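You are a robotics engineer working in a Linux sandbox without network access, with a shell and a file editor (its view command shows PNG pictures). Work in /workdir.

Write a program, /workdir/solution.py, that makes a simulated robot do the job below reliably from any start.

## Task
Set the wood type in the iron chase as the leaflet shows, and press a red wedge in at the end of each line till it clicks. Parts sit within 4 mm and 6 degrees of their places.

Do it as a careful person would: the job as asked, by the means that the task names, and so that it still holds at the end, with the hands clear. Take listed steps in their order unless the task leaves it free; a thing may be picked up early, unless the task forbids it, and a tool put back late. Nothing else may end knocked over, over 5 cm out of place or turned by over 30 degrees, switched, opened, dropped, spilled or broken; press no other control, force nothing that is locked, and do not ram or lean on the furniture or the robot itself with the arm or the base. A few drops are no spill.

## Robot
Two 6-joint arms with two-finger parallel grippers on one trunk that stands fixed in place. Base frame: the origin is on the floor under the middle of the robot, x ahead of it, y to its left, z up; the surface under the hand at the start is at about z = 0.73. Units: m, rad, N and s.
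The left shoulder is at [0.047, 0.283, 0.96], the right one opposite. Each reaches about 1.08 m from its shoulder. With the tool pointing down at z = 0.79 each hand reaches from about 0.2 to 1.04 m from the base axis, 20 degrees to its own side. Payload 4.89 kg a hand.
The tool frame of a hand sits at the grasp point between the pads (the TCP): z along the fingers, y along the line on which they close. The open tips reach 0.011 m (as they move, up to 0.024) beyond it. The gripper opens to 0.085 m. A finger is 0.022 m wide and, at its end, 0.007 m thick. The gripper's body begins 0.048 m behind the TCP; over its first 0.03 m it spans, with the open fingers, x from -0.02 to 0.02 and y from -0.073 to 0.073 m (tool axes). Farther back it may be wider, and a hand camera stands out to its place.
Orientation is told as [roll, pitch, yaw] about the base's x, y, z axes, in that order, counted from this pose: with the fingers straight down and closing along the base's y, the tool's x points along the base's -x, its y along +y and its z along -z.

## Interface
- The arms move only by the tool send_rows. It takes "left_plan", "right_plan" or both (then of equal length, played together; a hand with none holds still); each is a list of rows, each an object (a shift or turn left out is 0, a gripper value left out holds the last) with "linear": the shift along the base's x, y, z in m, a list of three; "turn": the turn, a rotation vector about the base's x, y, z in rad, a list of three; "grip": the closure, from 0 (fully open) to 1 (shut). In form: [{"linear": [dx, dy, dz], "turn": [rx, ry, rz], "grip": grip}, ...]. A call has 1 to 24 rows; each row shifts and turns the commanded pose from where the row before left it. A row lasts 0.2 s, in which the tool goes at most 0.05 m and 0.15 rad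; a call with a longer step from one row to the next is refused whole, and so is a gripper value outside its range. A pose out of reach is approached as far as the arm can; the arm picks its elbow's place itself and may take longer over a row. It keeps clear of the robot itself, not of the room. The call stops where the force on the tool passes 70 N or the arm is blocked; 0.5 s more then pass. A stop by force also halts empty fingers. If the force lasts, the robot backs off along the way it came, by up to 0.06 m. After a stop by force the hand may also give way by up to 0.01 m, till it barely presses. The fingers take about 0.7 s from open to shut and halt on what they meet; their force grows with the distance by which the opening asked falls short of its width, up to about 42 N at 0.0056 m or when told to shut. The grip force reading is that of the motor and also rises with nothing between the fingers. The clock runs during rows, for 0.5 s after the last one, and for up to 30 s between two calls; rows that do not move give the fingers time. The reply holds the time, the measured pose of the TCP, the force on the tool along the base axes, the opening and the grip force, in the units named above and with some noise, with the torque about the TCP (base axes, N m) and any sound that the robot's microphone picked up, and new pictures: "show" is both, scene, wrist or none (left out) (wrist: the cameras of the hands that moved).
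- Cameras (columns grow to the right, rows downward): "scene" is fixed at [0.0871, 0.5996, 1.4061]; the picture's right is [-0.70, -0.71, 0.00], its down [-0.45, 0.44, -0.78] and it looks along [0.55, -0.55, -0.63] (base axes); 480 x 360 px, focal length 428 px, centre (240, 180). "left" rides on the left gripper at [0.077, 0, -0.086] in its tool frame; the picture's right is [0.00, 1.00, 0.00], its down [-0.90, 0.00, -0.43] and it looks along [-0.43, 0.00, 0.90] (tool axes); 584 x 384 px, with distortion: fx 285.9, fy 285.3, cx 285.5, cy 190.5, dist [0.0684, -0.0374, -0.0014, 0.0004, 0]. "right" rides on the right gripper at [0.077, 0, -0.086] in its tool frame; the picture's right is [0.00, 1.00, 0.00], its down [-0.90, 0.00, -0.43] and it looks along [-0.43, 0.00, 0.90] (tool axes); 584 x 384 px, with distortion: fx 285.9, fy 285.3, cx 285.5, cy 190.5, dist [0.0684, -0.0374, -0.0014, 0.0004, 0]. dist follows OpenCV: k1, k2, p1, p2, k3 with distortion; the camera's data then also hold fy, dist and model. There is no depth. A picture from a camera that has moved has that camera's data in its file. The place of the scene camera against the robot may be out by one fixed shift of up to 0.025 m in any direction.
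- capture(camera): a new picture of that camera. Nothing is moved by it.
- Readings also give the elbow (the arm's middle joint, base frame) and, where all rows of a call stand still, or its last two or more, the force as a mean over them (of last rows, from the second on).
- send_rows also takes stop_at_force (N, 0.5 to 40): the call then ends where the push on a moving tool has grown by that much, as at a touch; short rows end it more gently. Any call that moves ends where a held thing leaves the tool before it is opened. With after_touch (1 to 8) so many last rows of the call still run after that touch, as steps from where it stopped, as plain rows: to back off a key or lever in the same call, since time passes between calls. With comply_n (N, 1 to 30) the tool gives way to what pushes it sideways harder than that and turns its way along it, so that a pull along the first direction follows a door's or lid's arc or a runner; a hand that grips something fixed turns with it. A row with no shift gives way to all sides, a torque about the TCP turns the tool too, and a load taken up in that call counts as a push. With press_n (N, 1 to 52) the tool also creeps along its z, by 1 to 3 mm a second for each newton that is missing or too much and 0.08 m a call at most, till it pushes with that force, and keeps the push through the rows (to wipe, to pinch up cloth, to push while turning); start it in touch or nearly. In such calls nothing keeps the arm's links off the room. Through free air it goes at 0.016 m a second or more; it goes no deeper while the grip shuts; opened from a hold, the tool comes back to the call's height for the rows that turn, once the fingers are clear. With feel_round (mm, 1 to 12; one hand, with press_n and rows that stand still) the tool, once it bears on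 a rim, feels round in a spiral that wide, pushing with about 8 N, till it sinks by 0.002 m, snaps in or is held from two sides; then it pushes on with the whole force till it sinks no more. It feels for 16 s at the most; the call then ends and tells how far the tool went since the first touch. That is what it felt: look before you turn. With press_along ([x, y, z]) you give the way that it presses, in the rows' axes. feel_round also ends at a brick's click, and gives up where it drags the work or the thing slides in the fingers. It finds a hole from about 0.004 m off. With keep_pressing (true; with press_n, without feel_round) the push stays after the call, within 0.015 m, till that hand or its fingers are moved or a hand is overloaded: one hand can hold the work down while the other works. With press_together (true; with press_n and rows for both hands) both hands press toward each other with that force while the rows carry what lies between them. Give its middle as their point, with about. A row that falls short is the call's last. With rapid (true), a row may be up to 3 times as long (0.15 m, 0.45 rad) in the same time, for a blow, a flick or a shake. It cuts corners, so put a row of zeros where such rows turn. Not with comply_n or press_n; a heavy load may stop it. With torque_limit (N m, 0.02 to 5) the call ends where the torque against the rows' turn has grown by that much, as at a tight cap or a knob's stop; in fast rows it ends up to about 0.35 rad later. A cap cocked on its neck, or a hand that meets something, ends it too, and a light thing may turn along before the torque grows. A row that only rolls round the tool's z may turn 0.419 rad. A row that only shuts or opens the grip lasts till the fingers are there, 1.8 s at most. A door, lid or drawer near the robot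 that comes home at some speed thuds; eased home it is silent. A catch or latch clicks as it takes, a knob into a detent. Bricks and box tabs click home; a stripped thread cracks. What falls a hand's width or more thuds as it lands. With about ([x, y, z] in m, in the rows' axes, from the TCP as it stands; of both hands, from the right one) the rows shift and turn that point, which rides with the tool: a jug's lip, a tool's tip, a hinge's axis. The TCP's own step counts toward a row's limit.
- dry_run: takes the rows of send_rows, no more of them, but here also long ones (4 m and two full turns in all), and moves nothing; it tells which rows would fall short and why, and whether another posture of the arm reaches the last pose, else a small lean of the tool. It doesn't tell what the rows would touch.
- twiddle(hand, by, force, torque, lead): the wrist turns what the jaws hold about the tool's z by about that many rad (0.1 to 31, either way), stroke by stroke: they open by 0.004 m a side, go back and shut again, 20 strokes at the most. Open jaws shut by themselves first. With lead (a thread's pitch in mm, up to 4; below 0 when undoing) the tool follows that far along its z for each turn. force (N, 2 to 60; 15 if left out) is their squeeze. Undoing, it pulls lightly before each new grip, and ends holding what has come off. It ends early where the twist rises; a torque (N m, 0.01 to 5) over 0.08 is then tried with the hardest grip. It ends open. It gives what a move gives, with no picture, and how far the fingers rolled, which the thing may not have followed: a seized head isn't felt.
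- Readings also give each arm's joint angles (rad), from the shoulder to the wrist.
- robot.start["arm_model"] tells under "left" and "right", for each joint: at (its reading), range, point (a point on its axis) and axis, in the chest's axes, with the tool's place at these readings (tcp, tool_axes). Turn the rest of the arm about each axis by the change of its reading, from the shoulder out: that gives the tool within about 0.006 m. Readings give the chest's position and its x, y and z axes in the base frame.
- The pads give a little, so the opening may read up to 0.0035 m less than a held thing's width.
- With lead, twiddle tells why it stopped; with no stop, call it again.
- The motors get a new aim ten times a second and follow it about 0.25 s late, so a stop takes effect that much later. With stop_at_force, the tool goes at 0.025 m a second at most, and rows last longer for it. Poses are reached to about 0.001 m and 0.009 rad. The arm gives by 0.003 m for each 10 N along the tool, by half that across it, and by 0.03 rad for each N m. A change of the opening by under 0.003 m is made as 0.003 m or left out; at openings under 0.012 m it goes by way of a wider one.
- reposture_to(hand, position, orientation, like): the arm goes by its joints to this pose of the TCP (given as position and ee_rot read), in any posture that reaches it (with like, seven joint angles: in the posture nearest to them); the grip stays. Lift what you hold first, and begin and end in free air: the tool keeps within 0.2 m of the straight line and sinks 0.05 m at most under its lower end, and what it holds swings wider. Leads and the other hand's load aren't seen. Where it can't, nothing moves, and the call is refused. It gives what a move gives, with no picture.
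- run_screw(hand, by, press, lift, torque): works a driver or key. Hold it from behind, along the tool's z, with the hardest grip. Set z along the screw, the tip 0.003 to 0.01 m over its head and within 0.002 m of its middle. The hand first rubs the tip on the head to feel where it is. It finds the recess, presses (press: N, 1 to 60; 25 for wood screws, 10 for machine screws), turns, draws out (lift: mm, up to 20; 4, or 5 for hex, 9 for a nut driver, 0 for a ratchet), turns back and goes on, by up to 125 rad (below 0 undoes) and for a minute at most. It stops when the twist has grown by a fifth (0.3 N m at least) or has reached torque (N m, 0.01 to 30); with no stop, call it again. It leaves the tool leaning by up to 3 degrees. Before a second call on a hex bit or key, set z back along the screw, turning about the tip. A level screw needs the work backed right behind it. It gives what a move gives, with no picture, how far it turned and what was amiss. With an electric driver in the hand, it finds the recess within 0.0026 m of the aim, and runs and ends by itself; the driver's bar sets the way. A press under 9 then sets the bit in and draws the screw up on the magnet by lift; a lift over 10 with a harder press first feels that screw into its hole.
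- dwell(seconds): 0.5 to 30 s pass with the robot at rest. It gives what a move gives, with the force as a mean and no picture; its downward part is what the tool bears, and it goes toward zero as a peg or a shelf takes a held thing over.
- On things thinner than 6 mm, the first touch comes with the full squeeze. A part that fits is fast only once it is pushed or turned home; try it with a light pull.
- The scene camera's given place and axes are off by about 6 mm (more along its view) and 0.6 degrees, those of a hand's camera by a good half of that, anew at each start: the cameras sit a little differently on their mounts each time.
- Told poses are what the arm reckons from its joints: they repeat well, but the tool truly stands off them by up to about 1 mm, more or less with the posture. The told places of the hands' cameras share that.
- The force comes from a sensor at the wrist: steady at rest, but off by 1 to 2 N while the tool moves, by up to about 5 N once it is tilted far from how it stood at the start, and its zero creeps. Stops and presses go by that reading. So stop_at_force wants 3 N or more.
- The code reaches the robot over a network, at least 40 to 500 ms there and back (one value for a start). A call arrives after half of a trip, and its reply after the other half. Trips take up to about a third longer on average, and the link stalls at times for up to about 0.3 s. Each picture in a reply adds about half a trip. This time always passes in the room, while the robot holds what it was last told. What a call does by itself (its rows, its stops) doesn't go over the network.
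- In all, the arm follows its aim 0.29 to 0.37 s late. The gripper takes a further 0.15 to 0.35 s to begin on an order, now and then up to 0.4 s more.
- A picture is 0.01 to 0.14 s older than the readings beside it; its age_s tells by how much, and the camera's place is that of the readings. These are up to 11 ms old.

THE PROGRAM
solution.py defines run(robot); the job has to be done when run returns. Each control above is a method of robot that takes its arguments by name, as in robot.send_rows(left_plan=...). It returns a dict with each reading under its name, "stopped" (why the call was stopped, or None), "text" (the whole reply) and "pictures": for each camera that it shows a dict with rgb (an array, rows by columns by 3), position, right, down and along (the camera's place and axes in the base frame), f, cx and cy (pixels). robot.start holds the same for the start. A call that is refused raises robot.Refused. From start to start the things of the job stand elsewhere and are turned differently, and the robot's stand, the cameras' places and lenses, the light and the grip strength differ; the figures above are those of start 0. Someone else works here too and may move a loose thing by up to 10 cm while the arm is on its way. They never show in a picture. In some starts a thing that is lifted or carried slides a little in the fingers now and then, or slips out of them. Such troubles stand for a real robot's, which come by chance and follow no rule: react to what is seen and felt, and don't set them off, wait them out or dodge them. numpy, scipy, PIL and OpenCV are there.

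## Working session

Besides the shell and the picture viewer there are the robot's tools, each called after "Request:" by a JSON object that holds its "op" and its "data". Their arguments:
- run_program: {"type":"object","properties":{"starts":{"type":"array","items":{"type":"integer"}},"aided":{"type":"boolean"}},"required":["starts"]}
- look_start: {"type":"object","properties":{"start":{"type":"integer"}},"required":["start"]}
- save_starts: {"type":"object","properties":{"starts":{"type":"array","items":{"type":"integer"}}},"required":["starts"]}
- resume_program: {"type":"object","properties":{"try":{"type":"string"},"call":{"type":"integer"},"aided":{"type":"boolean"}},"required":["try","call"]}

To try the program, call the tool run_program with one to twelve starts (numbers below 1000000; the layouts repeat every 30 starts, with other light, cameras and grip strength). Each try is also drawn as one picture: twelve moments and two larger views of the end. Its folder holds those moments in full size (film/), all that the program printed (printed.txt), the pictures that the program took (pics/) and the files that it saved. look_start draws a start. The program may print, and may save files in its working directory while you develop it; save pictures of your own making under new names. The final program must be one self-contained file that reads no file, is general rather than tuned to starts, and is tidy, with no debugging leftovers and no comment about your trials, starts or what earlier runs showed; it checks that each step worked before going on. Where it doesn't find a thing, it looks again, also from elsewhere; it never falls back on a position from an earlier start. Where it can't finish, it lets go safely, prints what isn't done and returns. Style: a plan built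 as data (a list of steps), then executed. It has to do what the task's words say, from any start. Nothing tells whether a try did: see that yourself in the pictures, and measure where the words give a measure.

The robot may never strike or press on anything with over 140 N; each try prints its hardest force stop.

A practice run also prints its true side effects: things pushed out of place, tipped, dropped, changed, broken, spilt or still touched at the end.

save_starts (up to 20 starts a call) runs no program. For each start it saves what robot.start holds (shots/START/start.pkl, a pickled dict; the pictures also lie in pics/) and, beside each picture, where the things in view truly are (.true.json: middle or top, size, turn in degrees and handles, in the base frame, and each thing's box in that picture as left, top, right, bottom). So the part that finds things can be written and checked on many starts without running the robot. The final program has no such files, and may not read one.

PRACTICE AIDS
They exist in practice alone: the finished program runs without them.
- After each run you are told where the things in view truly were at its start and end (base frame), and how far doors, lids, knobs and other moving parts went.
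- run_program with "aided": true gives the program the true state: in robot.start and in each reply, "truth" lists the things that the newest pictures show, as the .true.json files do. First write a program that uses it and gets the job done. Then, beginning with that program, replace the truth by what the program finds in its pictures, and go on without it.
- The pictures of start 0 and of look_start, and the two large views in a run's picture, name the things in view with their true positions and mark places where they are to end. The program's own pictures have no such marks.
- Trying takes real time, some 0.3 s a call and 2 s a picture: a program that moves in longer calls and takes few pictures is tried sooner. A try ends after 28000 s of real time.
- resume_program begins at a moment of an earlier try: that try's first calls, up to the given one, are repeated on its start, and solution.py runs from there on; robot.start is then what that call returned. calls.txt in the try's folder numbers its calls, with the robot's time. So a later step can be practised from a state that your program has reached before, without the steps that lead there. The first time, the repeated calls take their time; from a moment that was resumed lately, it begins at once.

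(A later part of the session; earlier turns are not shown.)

Request:
{"op": "run_program", "data": {"starts": [0], "aided": true}}

```text
start 0: the program ran to its end; ended at 42 s after 33 calls; force stops 0; side effects: none; picture: runs/004_start0/film.png
truly, at the start (base frame, m): letter c block middle [0.708, -0.084, 0.754], turned 21.0 degrees; letter a block middle [0.65, 0.348, 0.754], turned -110.0 degrees; letter r block middle [0.817, 0.428, 0.754], turned 178.0 degrees; letter d block middle [0.772, 0.266, 0.754], turned 132.0 degrees; letter s block middle [0.59, -0.213, 0.75], turned -112.0 degrees; letter c block middle [0.766, -0.081, 0.754], turned -151.0 degrees; letter o block middle [0.862, 0.1, 0.754], turned -176.0 degrees; letter i block middle [0.571, 0.362, 0.742], turned 71.0 degrees; letter n block middle [0.777, -0.237, 0.75], turned -140.0 degrees; letter s block middle [0.713, 0.314, 0.754], turned -90.0 degrees; letter b block middle [0.732, 0.39, 0.754], turned 77.0 degrees; letter o block middle [0.847, 0.303, 0.754], turned 104.0 degrees; letter o block middle [0.747, -0.01, 0.754], turned -76.0 degrees; letter k block middle [0.822, -0.034, 0.754], turned 169.0 degrees; letter s block middle [0.822, -0.173, 0.754], turned 100.0 degrees; red wedge middle [0.649, 0.495, 0.74], turned -179.0 degrees
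truly, at the end (base frame, m): letter c block middle [0.708, -0.084, 0.754], turned 21.0 degrees; letter a block middle [0.65, 0.348, 0.754], turned -110.0 degrees; letter r block middle [0.817, 0.428, 0.754], turned 178.0 degrees; letter d block middle [0.772, 0.266, 0.754], turned 132.0 degrees; letter s block middle [0.59, -0.213, 0.75], turned -112.0 degrees; letter c block middle [0.766, -0.081, 0.754], turned -151.0 degrees; letter o block middle [0.862, 0.1, 0.754], turned -176.0 degrees; letter i block middle [0.571, 0.362, 0.742], turned 71.0 degrees; letter n block middle [0.777, -0.237, 0.75], turned -140.0 degrees; letter s block middle [0.713, 0.314, 0.754], turned -90.0 degrees; letter b block middle [0.732, 0.39, 0.754], turned 77.0 degrees; letter o block middle [0.847, 0.303, 0.754], turned 104.0 degrees; letter o block middle [0.747, -0.01, 0.754], turned -76.0 degrees; letter k block middle [0.822, -0.034, 0.754], turned 169.0 degrees; letter s block middle [0.822, -0.173, 0.754], turned 100.0 degrees; red wedge middle [0.649, 0.495, 0.74], turned -179.0 degrees
.747, -0.01, 0.754], 'size': [0.03, 0.038, 0.023], 'yaw': -76.0, 'tilt': 0, 'foot_top_z': [0.742, 0.765]}, {'name': 'letter k block', 'centre': [0.822, -0.034, 0.754], 'size': [0.028, 0.038, 0.023], 'yaw': 169.0, 'tilt': 0, 'foot_top_z': [0.742, 0.765]}, {'name': 'letter s block', 'centre': [0.822, -0.173, 0.754], 'size': [0.021, 0.038, 0.023], 'yaw': 100.0, 'tilt': 0, 'foot_top_z': [0.742, 0.765]}, {'name': 'red wedge', 'centre': [0.649, 0.495, 0.74], 'size': [0.018, 0.038, 0.02], 'yaw': -179.0, 'tilt': 0, 'foot_top_z': [0.73, 0.75]}]}
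t=3.9 left err [ 0.2 -0.5 -0.4] [-0.0025 -0.004  -0.0011] p [0.8754 0.2095 0.9665] F [1.6, -1.3, 1.1] gap 0.0852 0.1 None
t=5.9 left err [ 0.5  0.1 -0.6] [ 0.    -0.006  0.002] p [0.8757 0.0501 0.9663] F [1.8, -0.7, 1.0] gap 0.0852 0.1 None
t=7.7 left err [-0.3 -0.5  0.6] [0.0018 0.004  0.003 ] p [0.8685 0.0495 0.882 ] F [0.6, -0.6, 0.6] gap 0.0852 0.1 None
t=9.7 left err [0.3 0.1 0.5] [-0.0044 -0.003  -0.0074] p [0.8691 0.2101 0.8819] F [0.8, -0.8, 0.5] gap 0.0852 0.0 None
t=12.2 left err [-0.   0.3 -0.8] [ 0.0029 -0.002  -0.0029] p [0.8181 0.1303 0.8243] F [-0.1, -0.2, -0.3] gap 0.0852 0.0 None
t=14.1 left err [ 0.2 -0.4 -0.1] [0.004 0.005 0.003] p [0.8172 0.1296 0.8039] F [0.2, 0.1, 0.1] gap 0.0852 0.0 None
t=15.9 left err [0.5 0.2 0.1] [-0.0048 -0.002   0.0015] p [0.7595 0.1302 0.8007] F [0.5, -0.5, 0.2] gap 0.0852 0.0 None
t=19.5 left err [-1.7 -0.6 -0.2] [-0.002  0.    -0.006] p [0.7584 0.1224 0.7938] F [-0.3, 0.0, -0.1] gap 0.0852 0.1 None
t=23.1 left err [ 1.4  0.8 -0.8] [-0.     0.007  0.007] p [0.8384 0.0608 0.7932] F [-0.5, -0.3, -0.1] gap 0.0852 0.0 None
t=26.4 left err [ 0.1 -1.6  1.1] [ 0.002  0.002 -0.006] p [0.7602 0.1354 0.7951] F [-0.1, -0.4, 0.0] gap 0.0852 0.2 None
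t=30.0 left err [-0.1  1.3 -0.4] [-0.007 -0.003  0.002] p [0.7769 0.3513 0.8336] F [0.0, -0.5, -0.4] gap 0.0852 0.2 None
t=31.8 left err [ 0.3 -0.1 -0.4] [ 0.002 -0.001  0.   ] p [0.6973 0.4499 0.7936] F [-0.1, 0.1, -0.4] gap 0.0852 0.0 None
t=34.2 left err [ 0.  -0.8 -0. ] [ 0.007 -0.    -0.002] p [0.777  0.3492 0.834 ] F [-0.6, 0.1, -0.4] gap 0.0512 0.1 None
t=37.4 right err [-0.8  0.9  0.8] [-0.002  0.002  0.   ] p [ 0.7962 -0.0991  0.8348] F [-0.2, 0.2, 0.7] gap 0.0852 0.0 None
t=39.4 right err [-0.1 -0.6 -0.4] [ 0.    -0.004  0.   ] p [ 0.6569 -0.1206  0.8136] F [-0.2, 0.0, 0.0] gap 0.0852 0.0 None
t=41.6 right err [ 0.   0.  -0.1] [0.    0.004 0.   ] p [ 0.6569 -0.1206  0.8135] F [0.1, 0.1, 0.1] gap 0.0 34.3 None
real 31.476057767868042
```

```bash
cd /workdir; ls runs/004_start0 runs/004_start0/pics; head -c 2500 runs/004_start0/printed.txt; echo; head -20 runs/004_start0/calls.txt; cat > dev/show.py <<'EOF'
import sys,cv2,numpy as np
def sheet(files,out,cols=2,sc=1.6,flip=True):
    ims=[]
    for f in files:
        im=cv2.imread(f)
        if flip and 'scene' not in f and 'film' not in f: im=im[::-1,::-1]
        im=cv2.resize(im,None,fx=sc,fy=sc,interpolation=cv2.INTER_CUBIC)
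        cv2.putText(im,f.split('/')[-1],(5,20),0,0.6,(0,255,255),1)
        ims.append(im)
    h=max(i.shape[0] for i in ims); w=max(i.shape[1] for i in ims)
    ims=[cv2.copyMakeBorder(i,0,h-i.shape[0],0,w-i.shape[1],0) for i in ims]
    while len(ims)%cols: ims.append(ims[0]*0)
    cv2.imwrite(out,np.vstack([np.hstack(ims[i:i+cols]) for i in range(0,len(ims),cols)]))
if __name__=='__main__':
    sheet(sys.argv[4:],sys.argv[1],int(sys.argv[2]),float(sys.argv[3]))
EOF
f=($(ls runs/004_start0/pics/*.png | grep -v 000_)); python3 dev/show.py tmp/a.png 2 1.6 ${f[@]:0:4};  python3 dev/show.py tmp/b.png 2 1.6 ${f[@]:5:4}; python3 dev/show.py tmp/c.png 2 1.6 ${f[@]:10:6}
```

```text
runs/004_start0:
calls.txt
film
film.png
log.pkl
pics
printed.txt
solution.py

runs/004_start0/pics:
000_left.json
000_left.png
000_right.json
000_right.png
000_scene.json
000_scene.png
002_left.json
002_left.png
004_left.json
004_left.png
007_left.json
007_left.png
009_left.json
009_left.png
011_left.json
011_left.png
014_left.json
014_left.png
016_left.json
016_left.png
018_left.json
018_left.png
021_left.json
021_left.png
025_left.json
025_left.png
027_left.json
027_left.png
030_left.json
030_left.png
032_left.json
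032_left.png
035_right.json
035_right.png
037_right.json
037_right.png
039_right.json
039_right.png
['Refused', 'start']
t=2.1 left err [-0.9  0.7  0.6] [0.0014 0.008  0.0014] p [0.7744 0.1307 0.9959] F [1.6, -1.1, 0.8] gap 0.0852 0.1 None
time_s: 2.1
left_position: [0.7744, 0.1307, 0.9959]
left_ee_rot: [0.002, -0.792, 0.0]
left_wrist_force: [1.6, -1.1, 0.8]
left_wrist_torque: [0.09, 0.27, 0.09]
left_finger_gap: 0.0852
left_grasp_force: 0.1
left_joint angles: [0.271, 0.524, 0.0, 1.681, 2.979, 1.765, 0.194]
left_elbow: [0.2629, 0.356, 1.328]
right_position: [0.5626, -0.3561, 1.0722]
right_ee_rot: [0.0, -0.002, 0.0]
right_wrist_force: [0.1, 0.2, 0.0]
right_wrist_torque: [-0.03, 0.0, 0.01]
right_finger_gap: 0.0852
right_grasp_force: 0.0
right_joint angles: [-0.141, 0.005, 0.0, 1.747, 1.754, 1.571, -0.14]
right_elbow: [0.0629, -0.4129, 1.385]
left joints allow a turn about the tool's z of: [3.142, -2.793]
chest position: [0.0002, -0.0002, 0.9599]
chest axes: [[1.0, -0.0001, -0.0001], [0.0001, 1.0, 0.0], [0.0001, 0.0, 1.0]]
{'stopped': None, 'text': 'taken', 'taken': '', 'truth': [{'name': 'letter c block', 'centre': [0.708, -0.084, 0.754], 'size': [0.022, 0.038, 0.023], 'yaw': 21.0, 'tilt': 0, 'foot_top_z': [0.742, 0.765]}, {'name': 'letter a block', 'centre': [0.65, 0.348, 0.754], 'size': [0.033, 0.038, 0.023], 'yaw': -110.0, 'tilt': 0, 'foot_top_z': [0.742, 0.765]}, {'name': 'letter r block', 'centre': [0.817, 0.428, 0.754], 'size': [0.026, 0.038, 0.023], 'yaw': 178.0, 'tilt': 0, 'foot_top_z': [0.742, 0.765]}, {'name': 'letter d block', 'centre': [0.772, 0.266, 0.754], 'size': [0.027, 0.038, 0.023], 'yaw': 132.0, 'tilt': 0, 'foot_top_z': [0.742, 0.765]}, {'name': 'letter s block', 'centre': [0.59, -0.213, 0.75], 'size': [0.021, 0.038, 0.023], 'yaw': -112.0, 'tilt': 29, 'foot_top_z':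 [0.729, 0.771]}, {'name': 'letter c block', 'centre': [0.766, -0.081, 0.754], 'size': [0.022, 0.038, 0.023], 'yaw': -151.0, 'tilt': 0, 'foot_top_z': [0.742, 0.765]}, {'name': 'letter o block', 'centre': [0.862, 0.1, 0.754], 'size': [0.03, 0.038, 0.023], 'yaw': -176.0, 'tilt': 0, 'foot_top_z': [0.742, 0.765]}, {'name': 'letter i block', 'centre': [0.571, 0.362, 0.742], 'size': [0.014, 0.038, 0.023], 'yaw': 71.0, 'tilt': 0, 'foot_top_z': [0.73, 0.753]}, {'name': 'letter n block', 'centre': [0.777, -0.237, 0.75], 'size': [0.032, 0.038, 0.023], 'yaw': -140.0, 'tilt': 23, 'foot_top_z': [0.729, 0.77]}, {'name': 'letter s block', 'centre': [0.713, 0.314, 0.754], 'size': [0.021, 0.038, 0.023], 'yaw': -90.0, 'tilt': 0, 'foot_top_z': [0.742, 0.765]}, {'name': 'letter b block', 'centre': 
1 2.1 s send_rows
2 2.3 s capture
3 3.9 s send_rows
4 4.1 s capture
5 5.9 s send_rows
6 6.1 s capture
7 7.7 s send_rows
8 7.9 s capture
9 9.7 s send_rows
10 9.9 s capture
11 12.2 s send_rows
12 12.3 s capture
13 14.1 s send_rows
14 14.3 s capture
15 15.9 s send_rows
16 16.1 s capture
17 19.5 s send_rows
18 19.7 s capture
19 23.1 s send_rows
20 26.4 s send_rows
```

View /workdir/tmp/a.png

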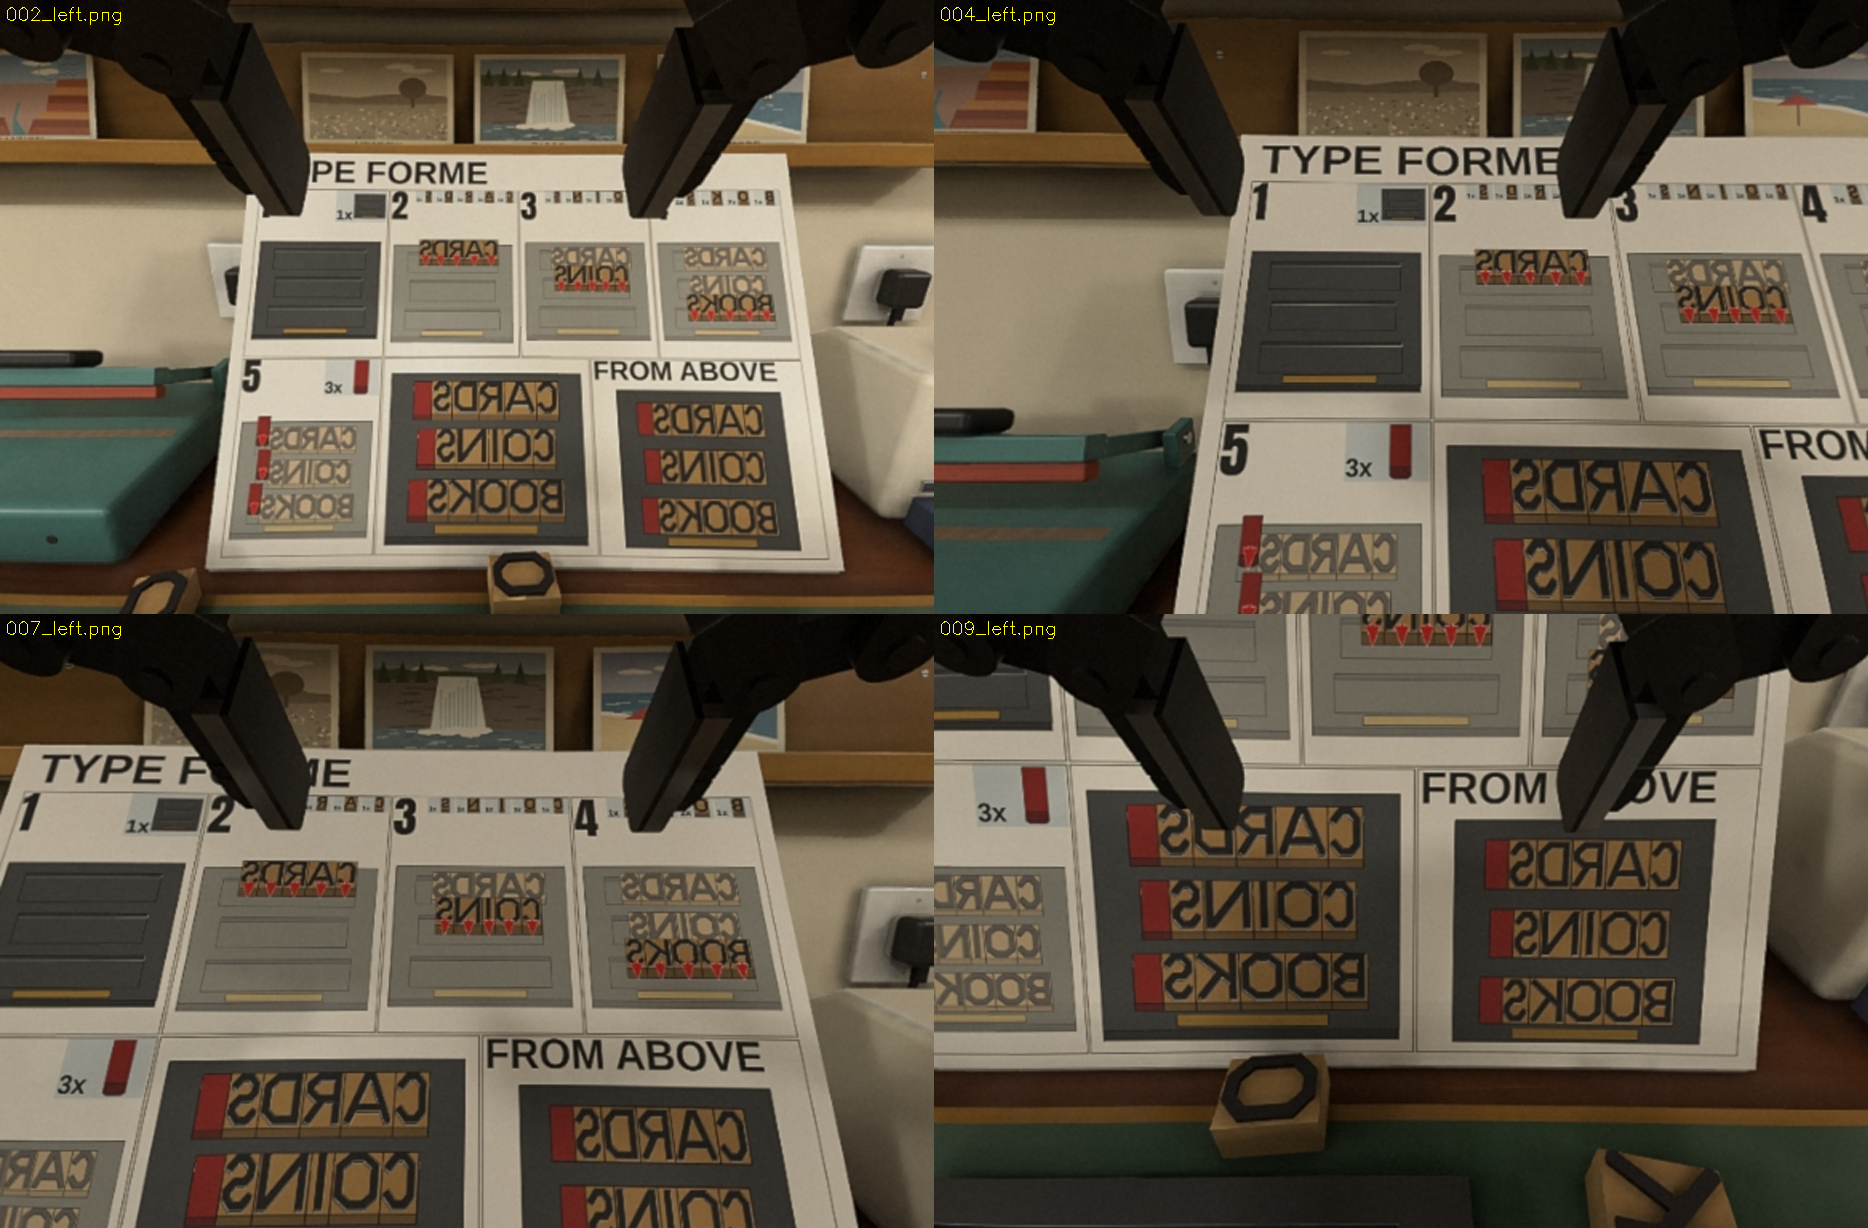

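View /workdir/tmp/b.png

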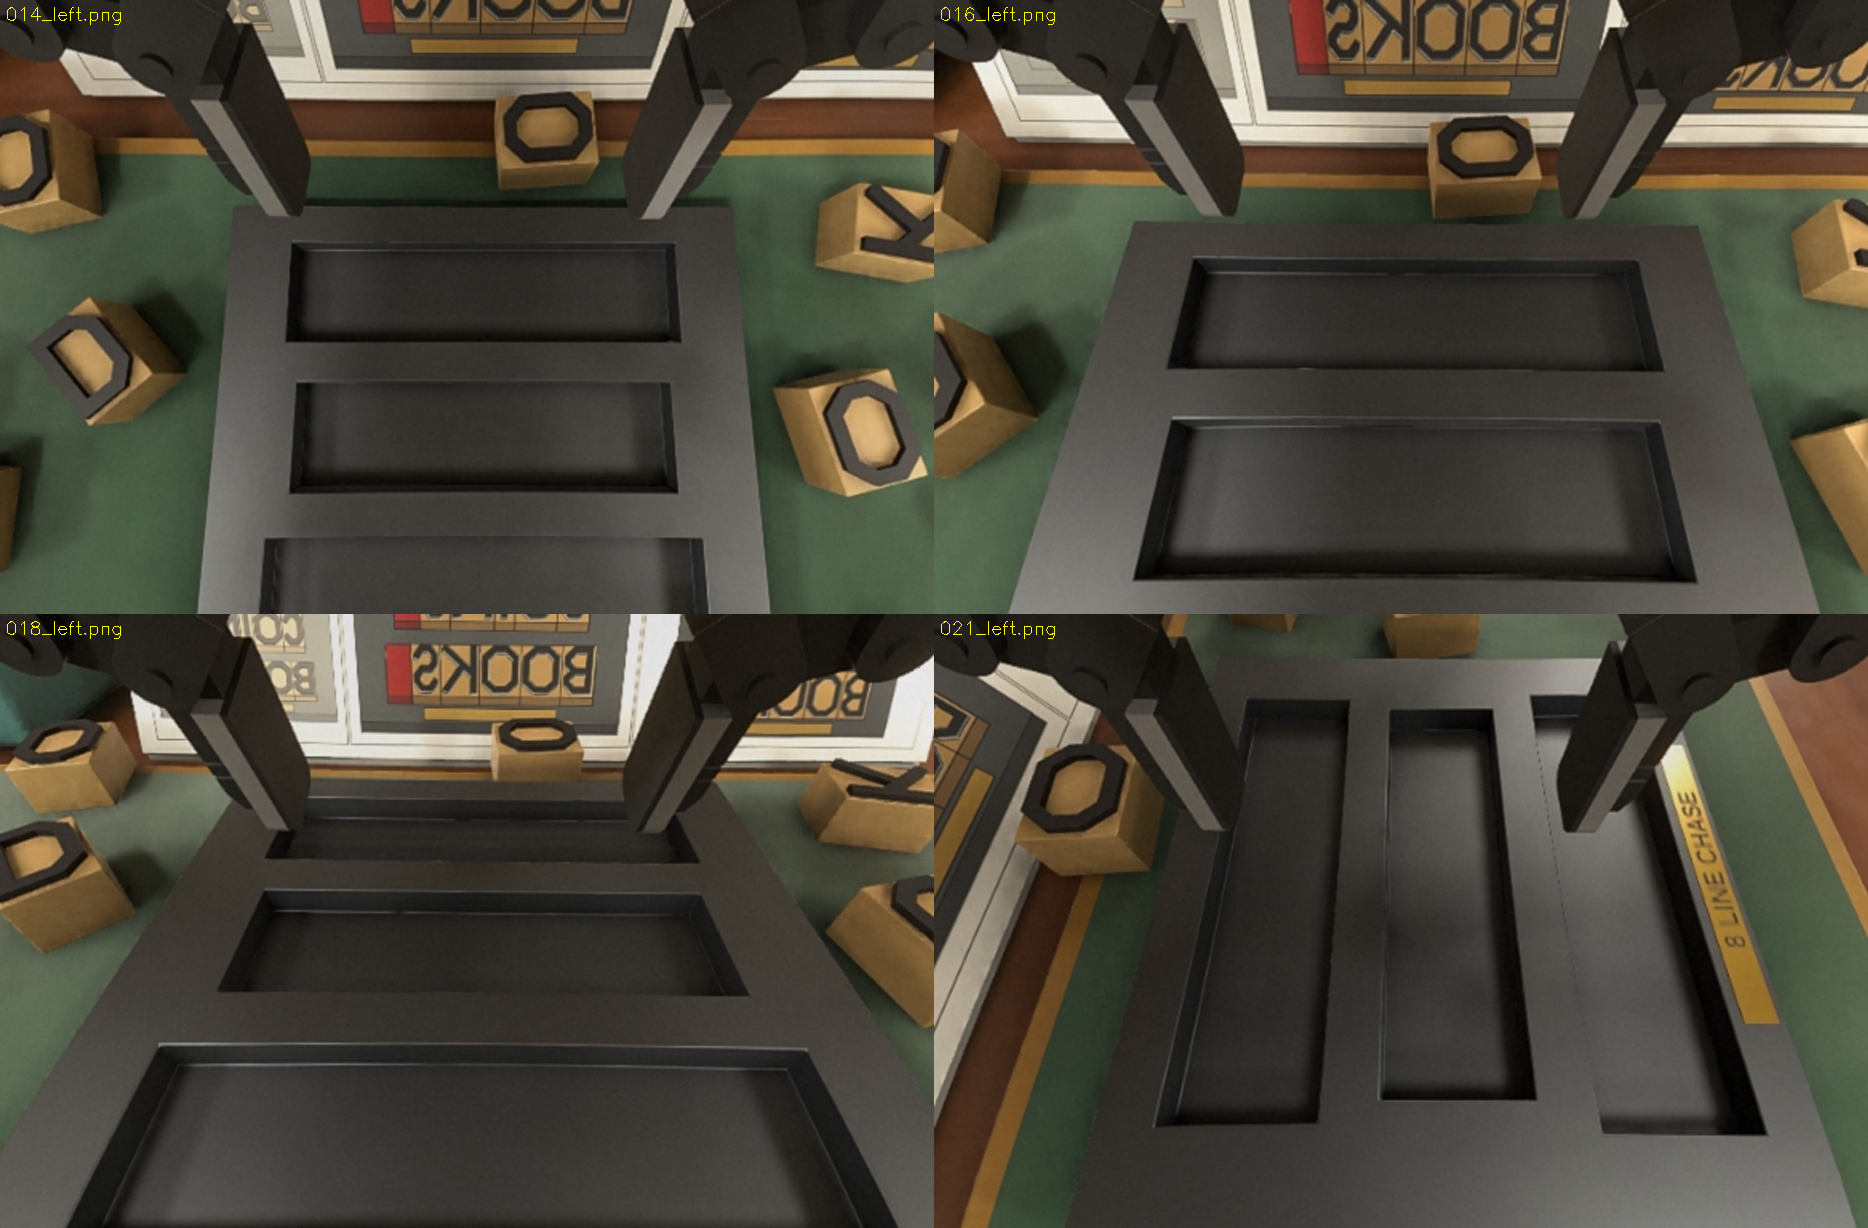

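View /workdir/tmp/c.png

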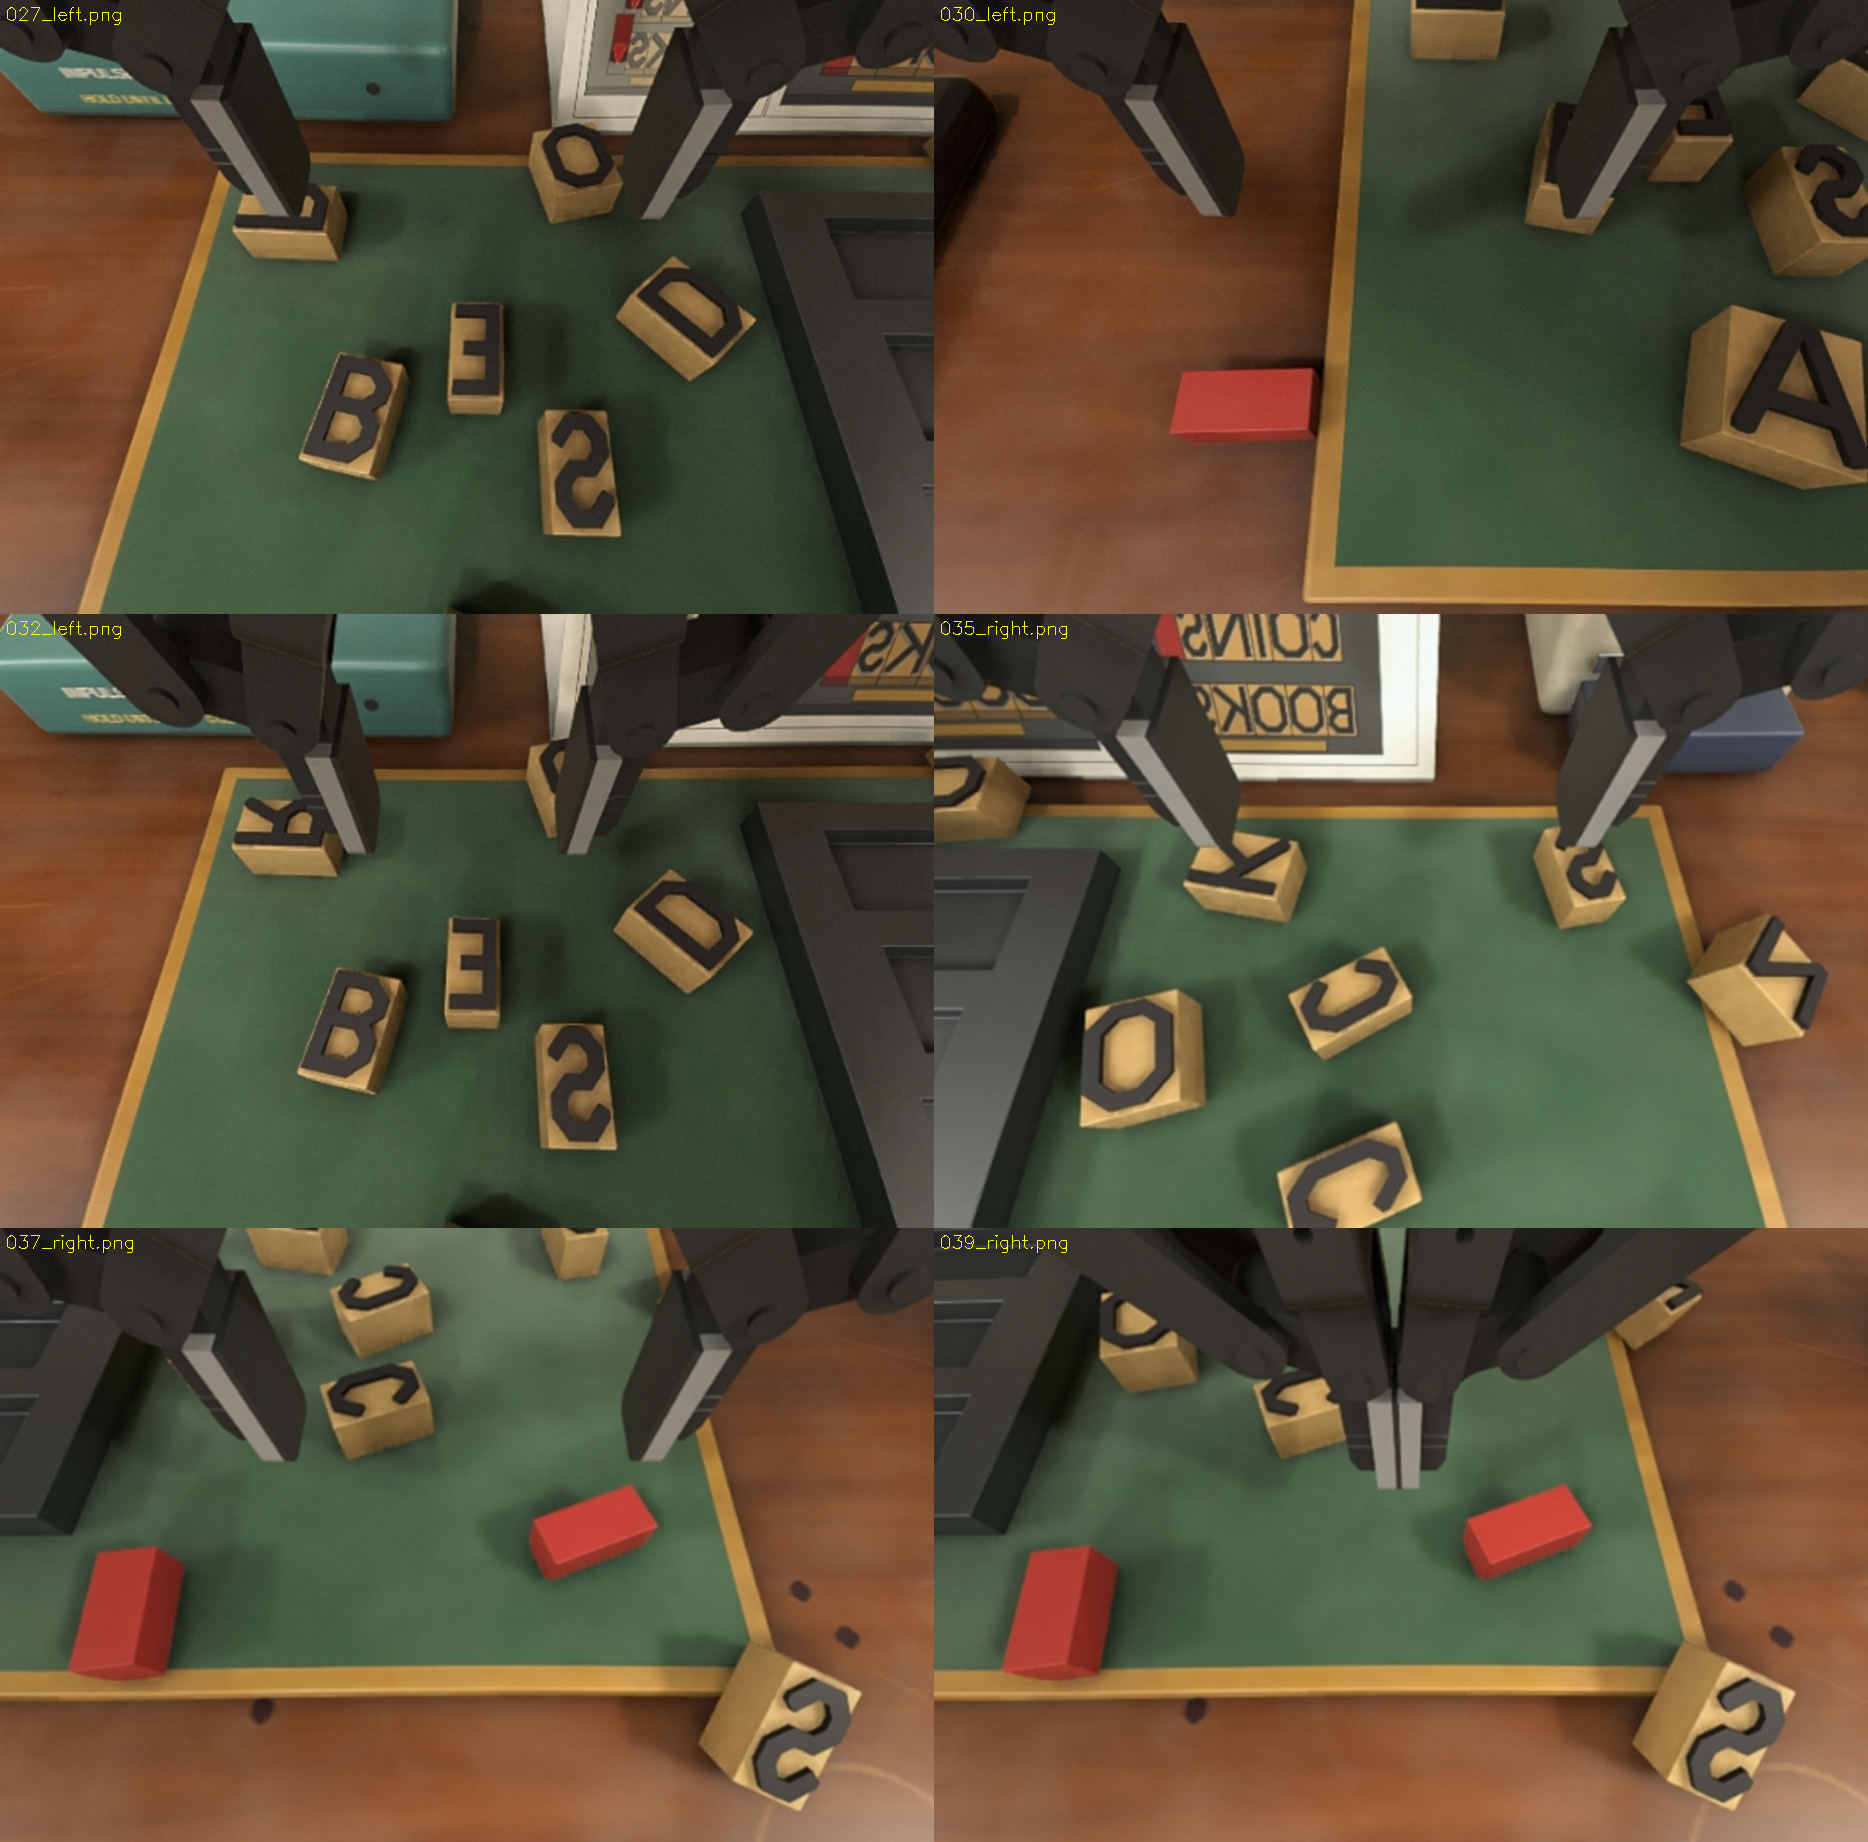

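```bash
cd /workdir; python3 -c "
import cv2,numpy as np
def crop(f,x0,y0,w,h,s):
    im=cv2.imread('runs/004_start0/pics/'+f)[::-1,::-1]
    return cv2.resize(im[y0:y0+h,x0:x0+w],None,fx=s,fy=s,interpolation=cv2.INTER_CUBIC)
a=crop('037_right.png',25,185,110,110,5); b=crop('037_right.png',315,140,110,110,5); c=crop('030_left.png',140,195,110,110,5)
d=crop('009_left.png',0,90,550,200,3)
e=crop('011_left.png',0,70,550,200,3)
cv2.imwrite('tmp/a.png',np.vstack([np.hstack([a,b,c]),d,e]))
"
```

```text
(no output)
```

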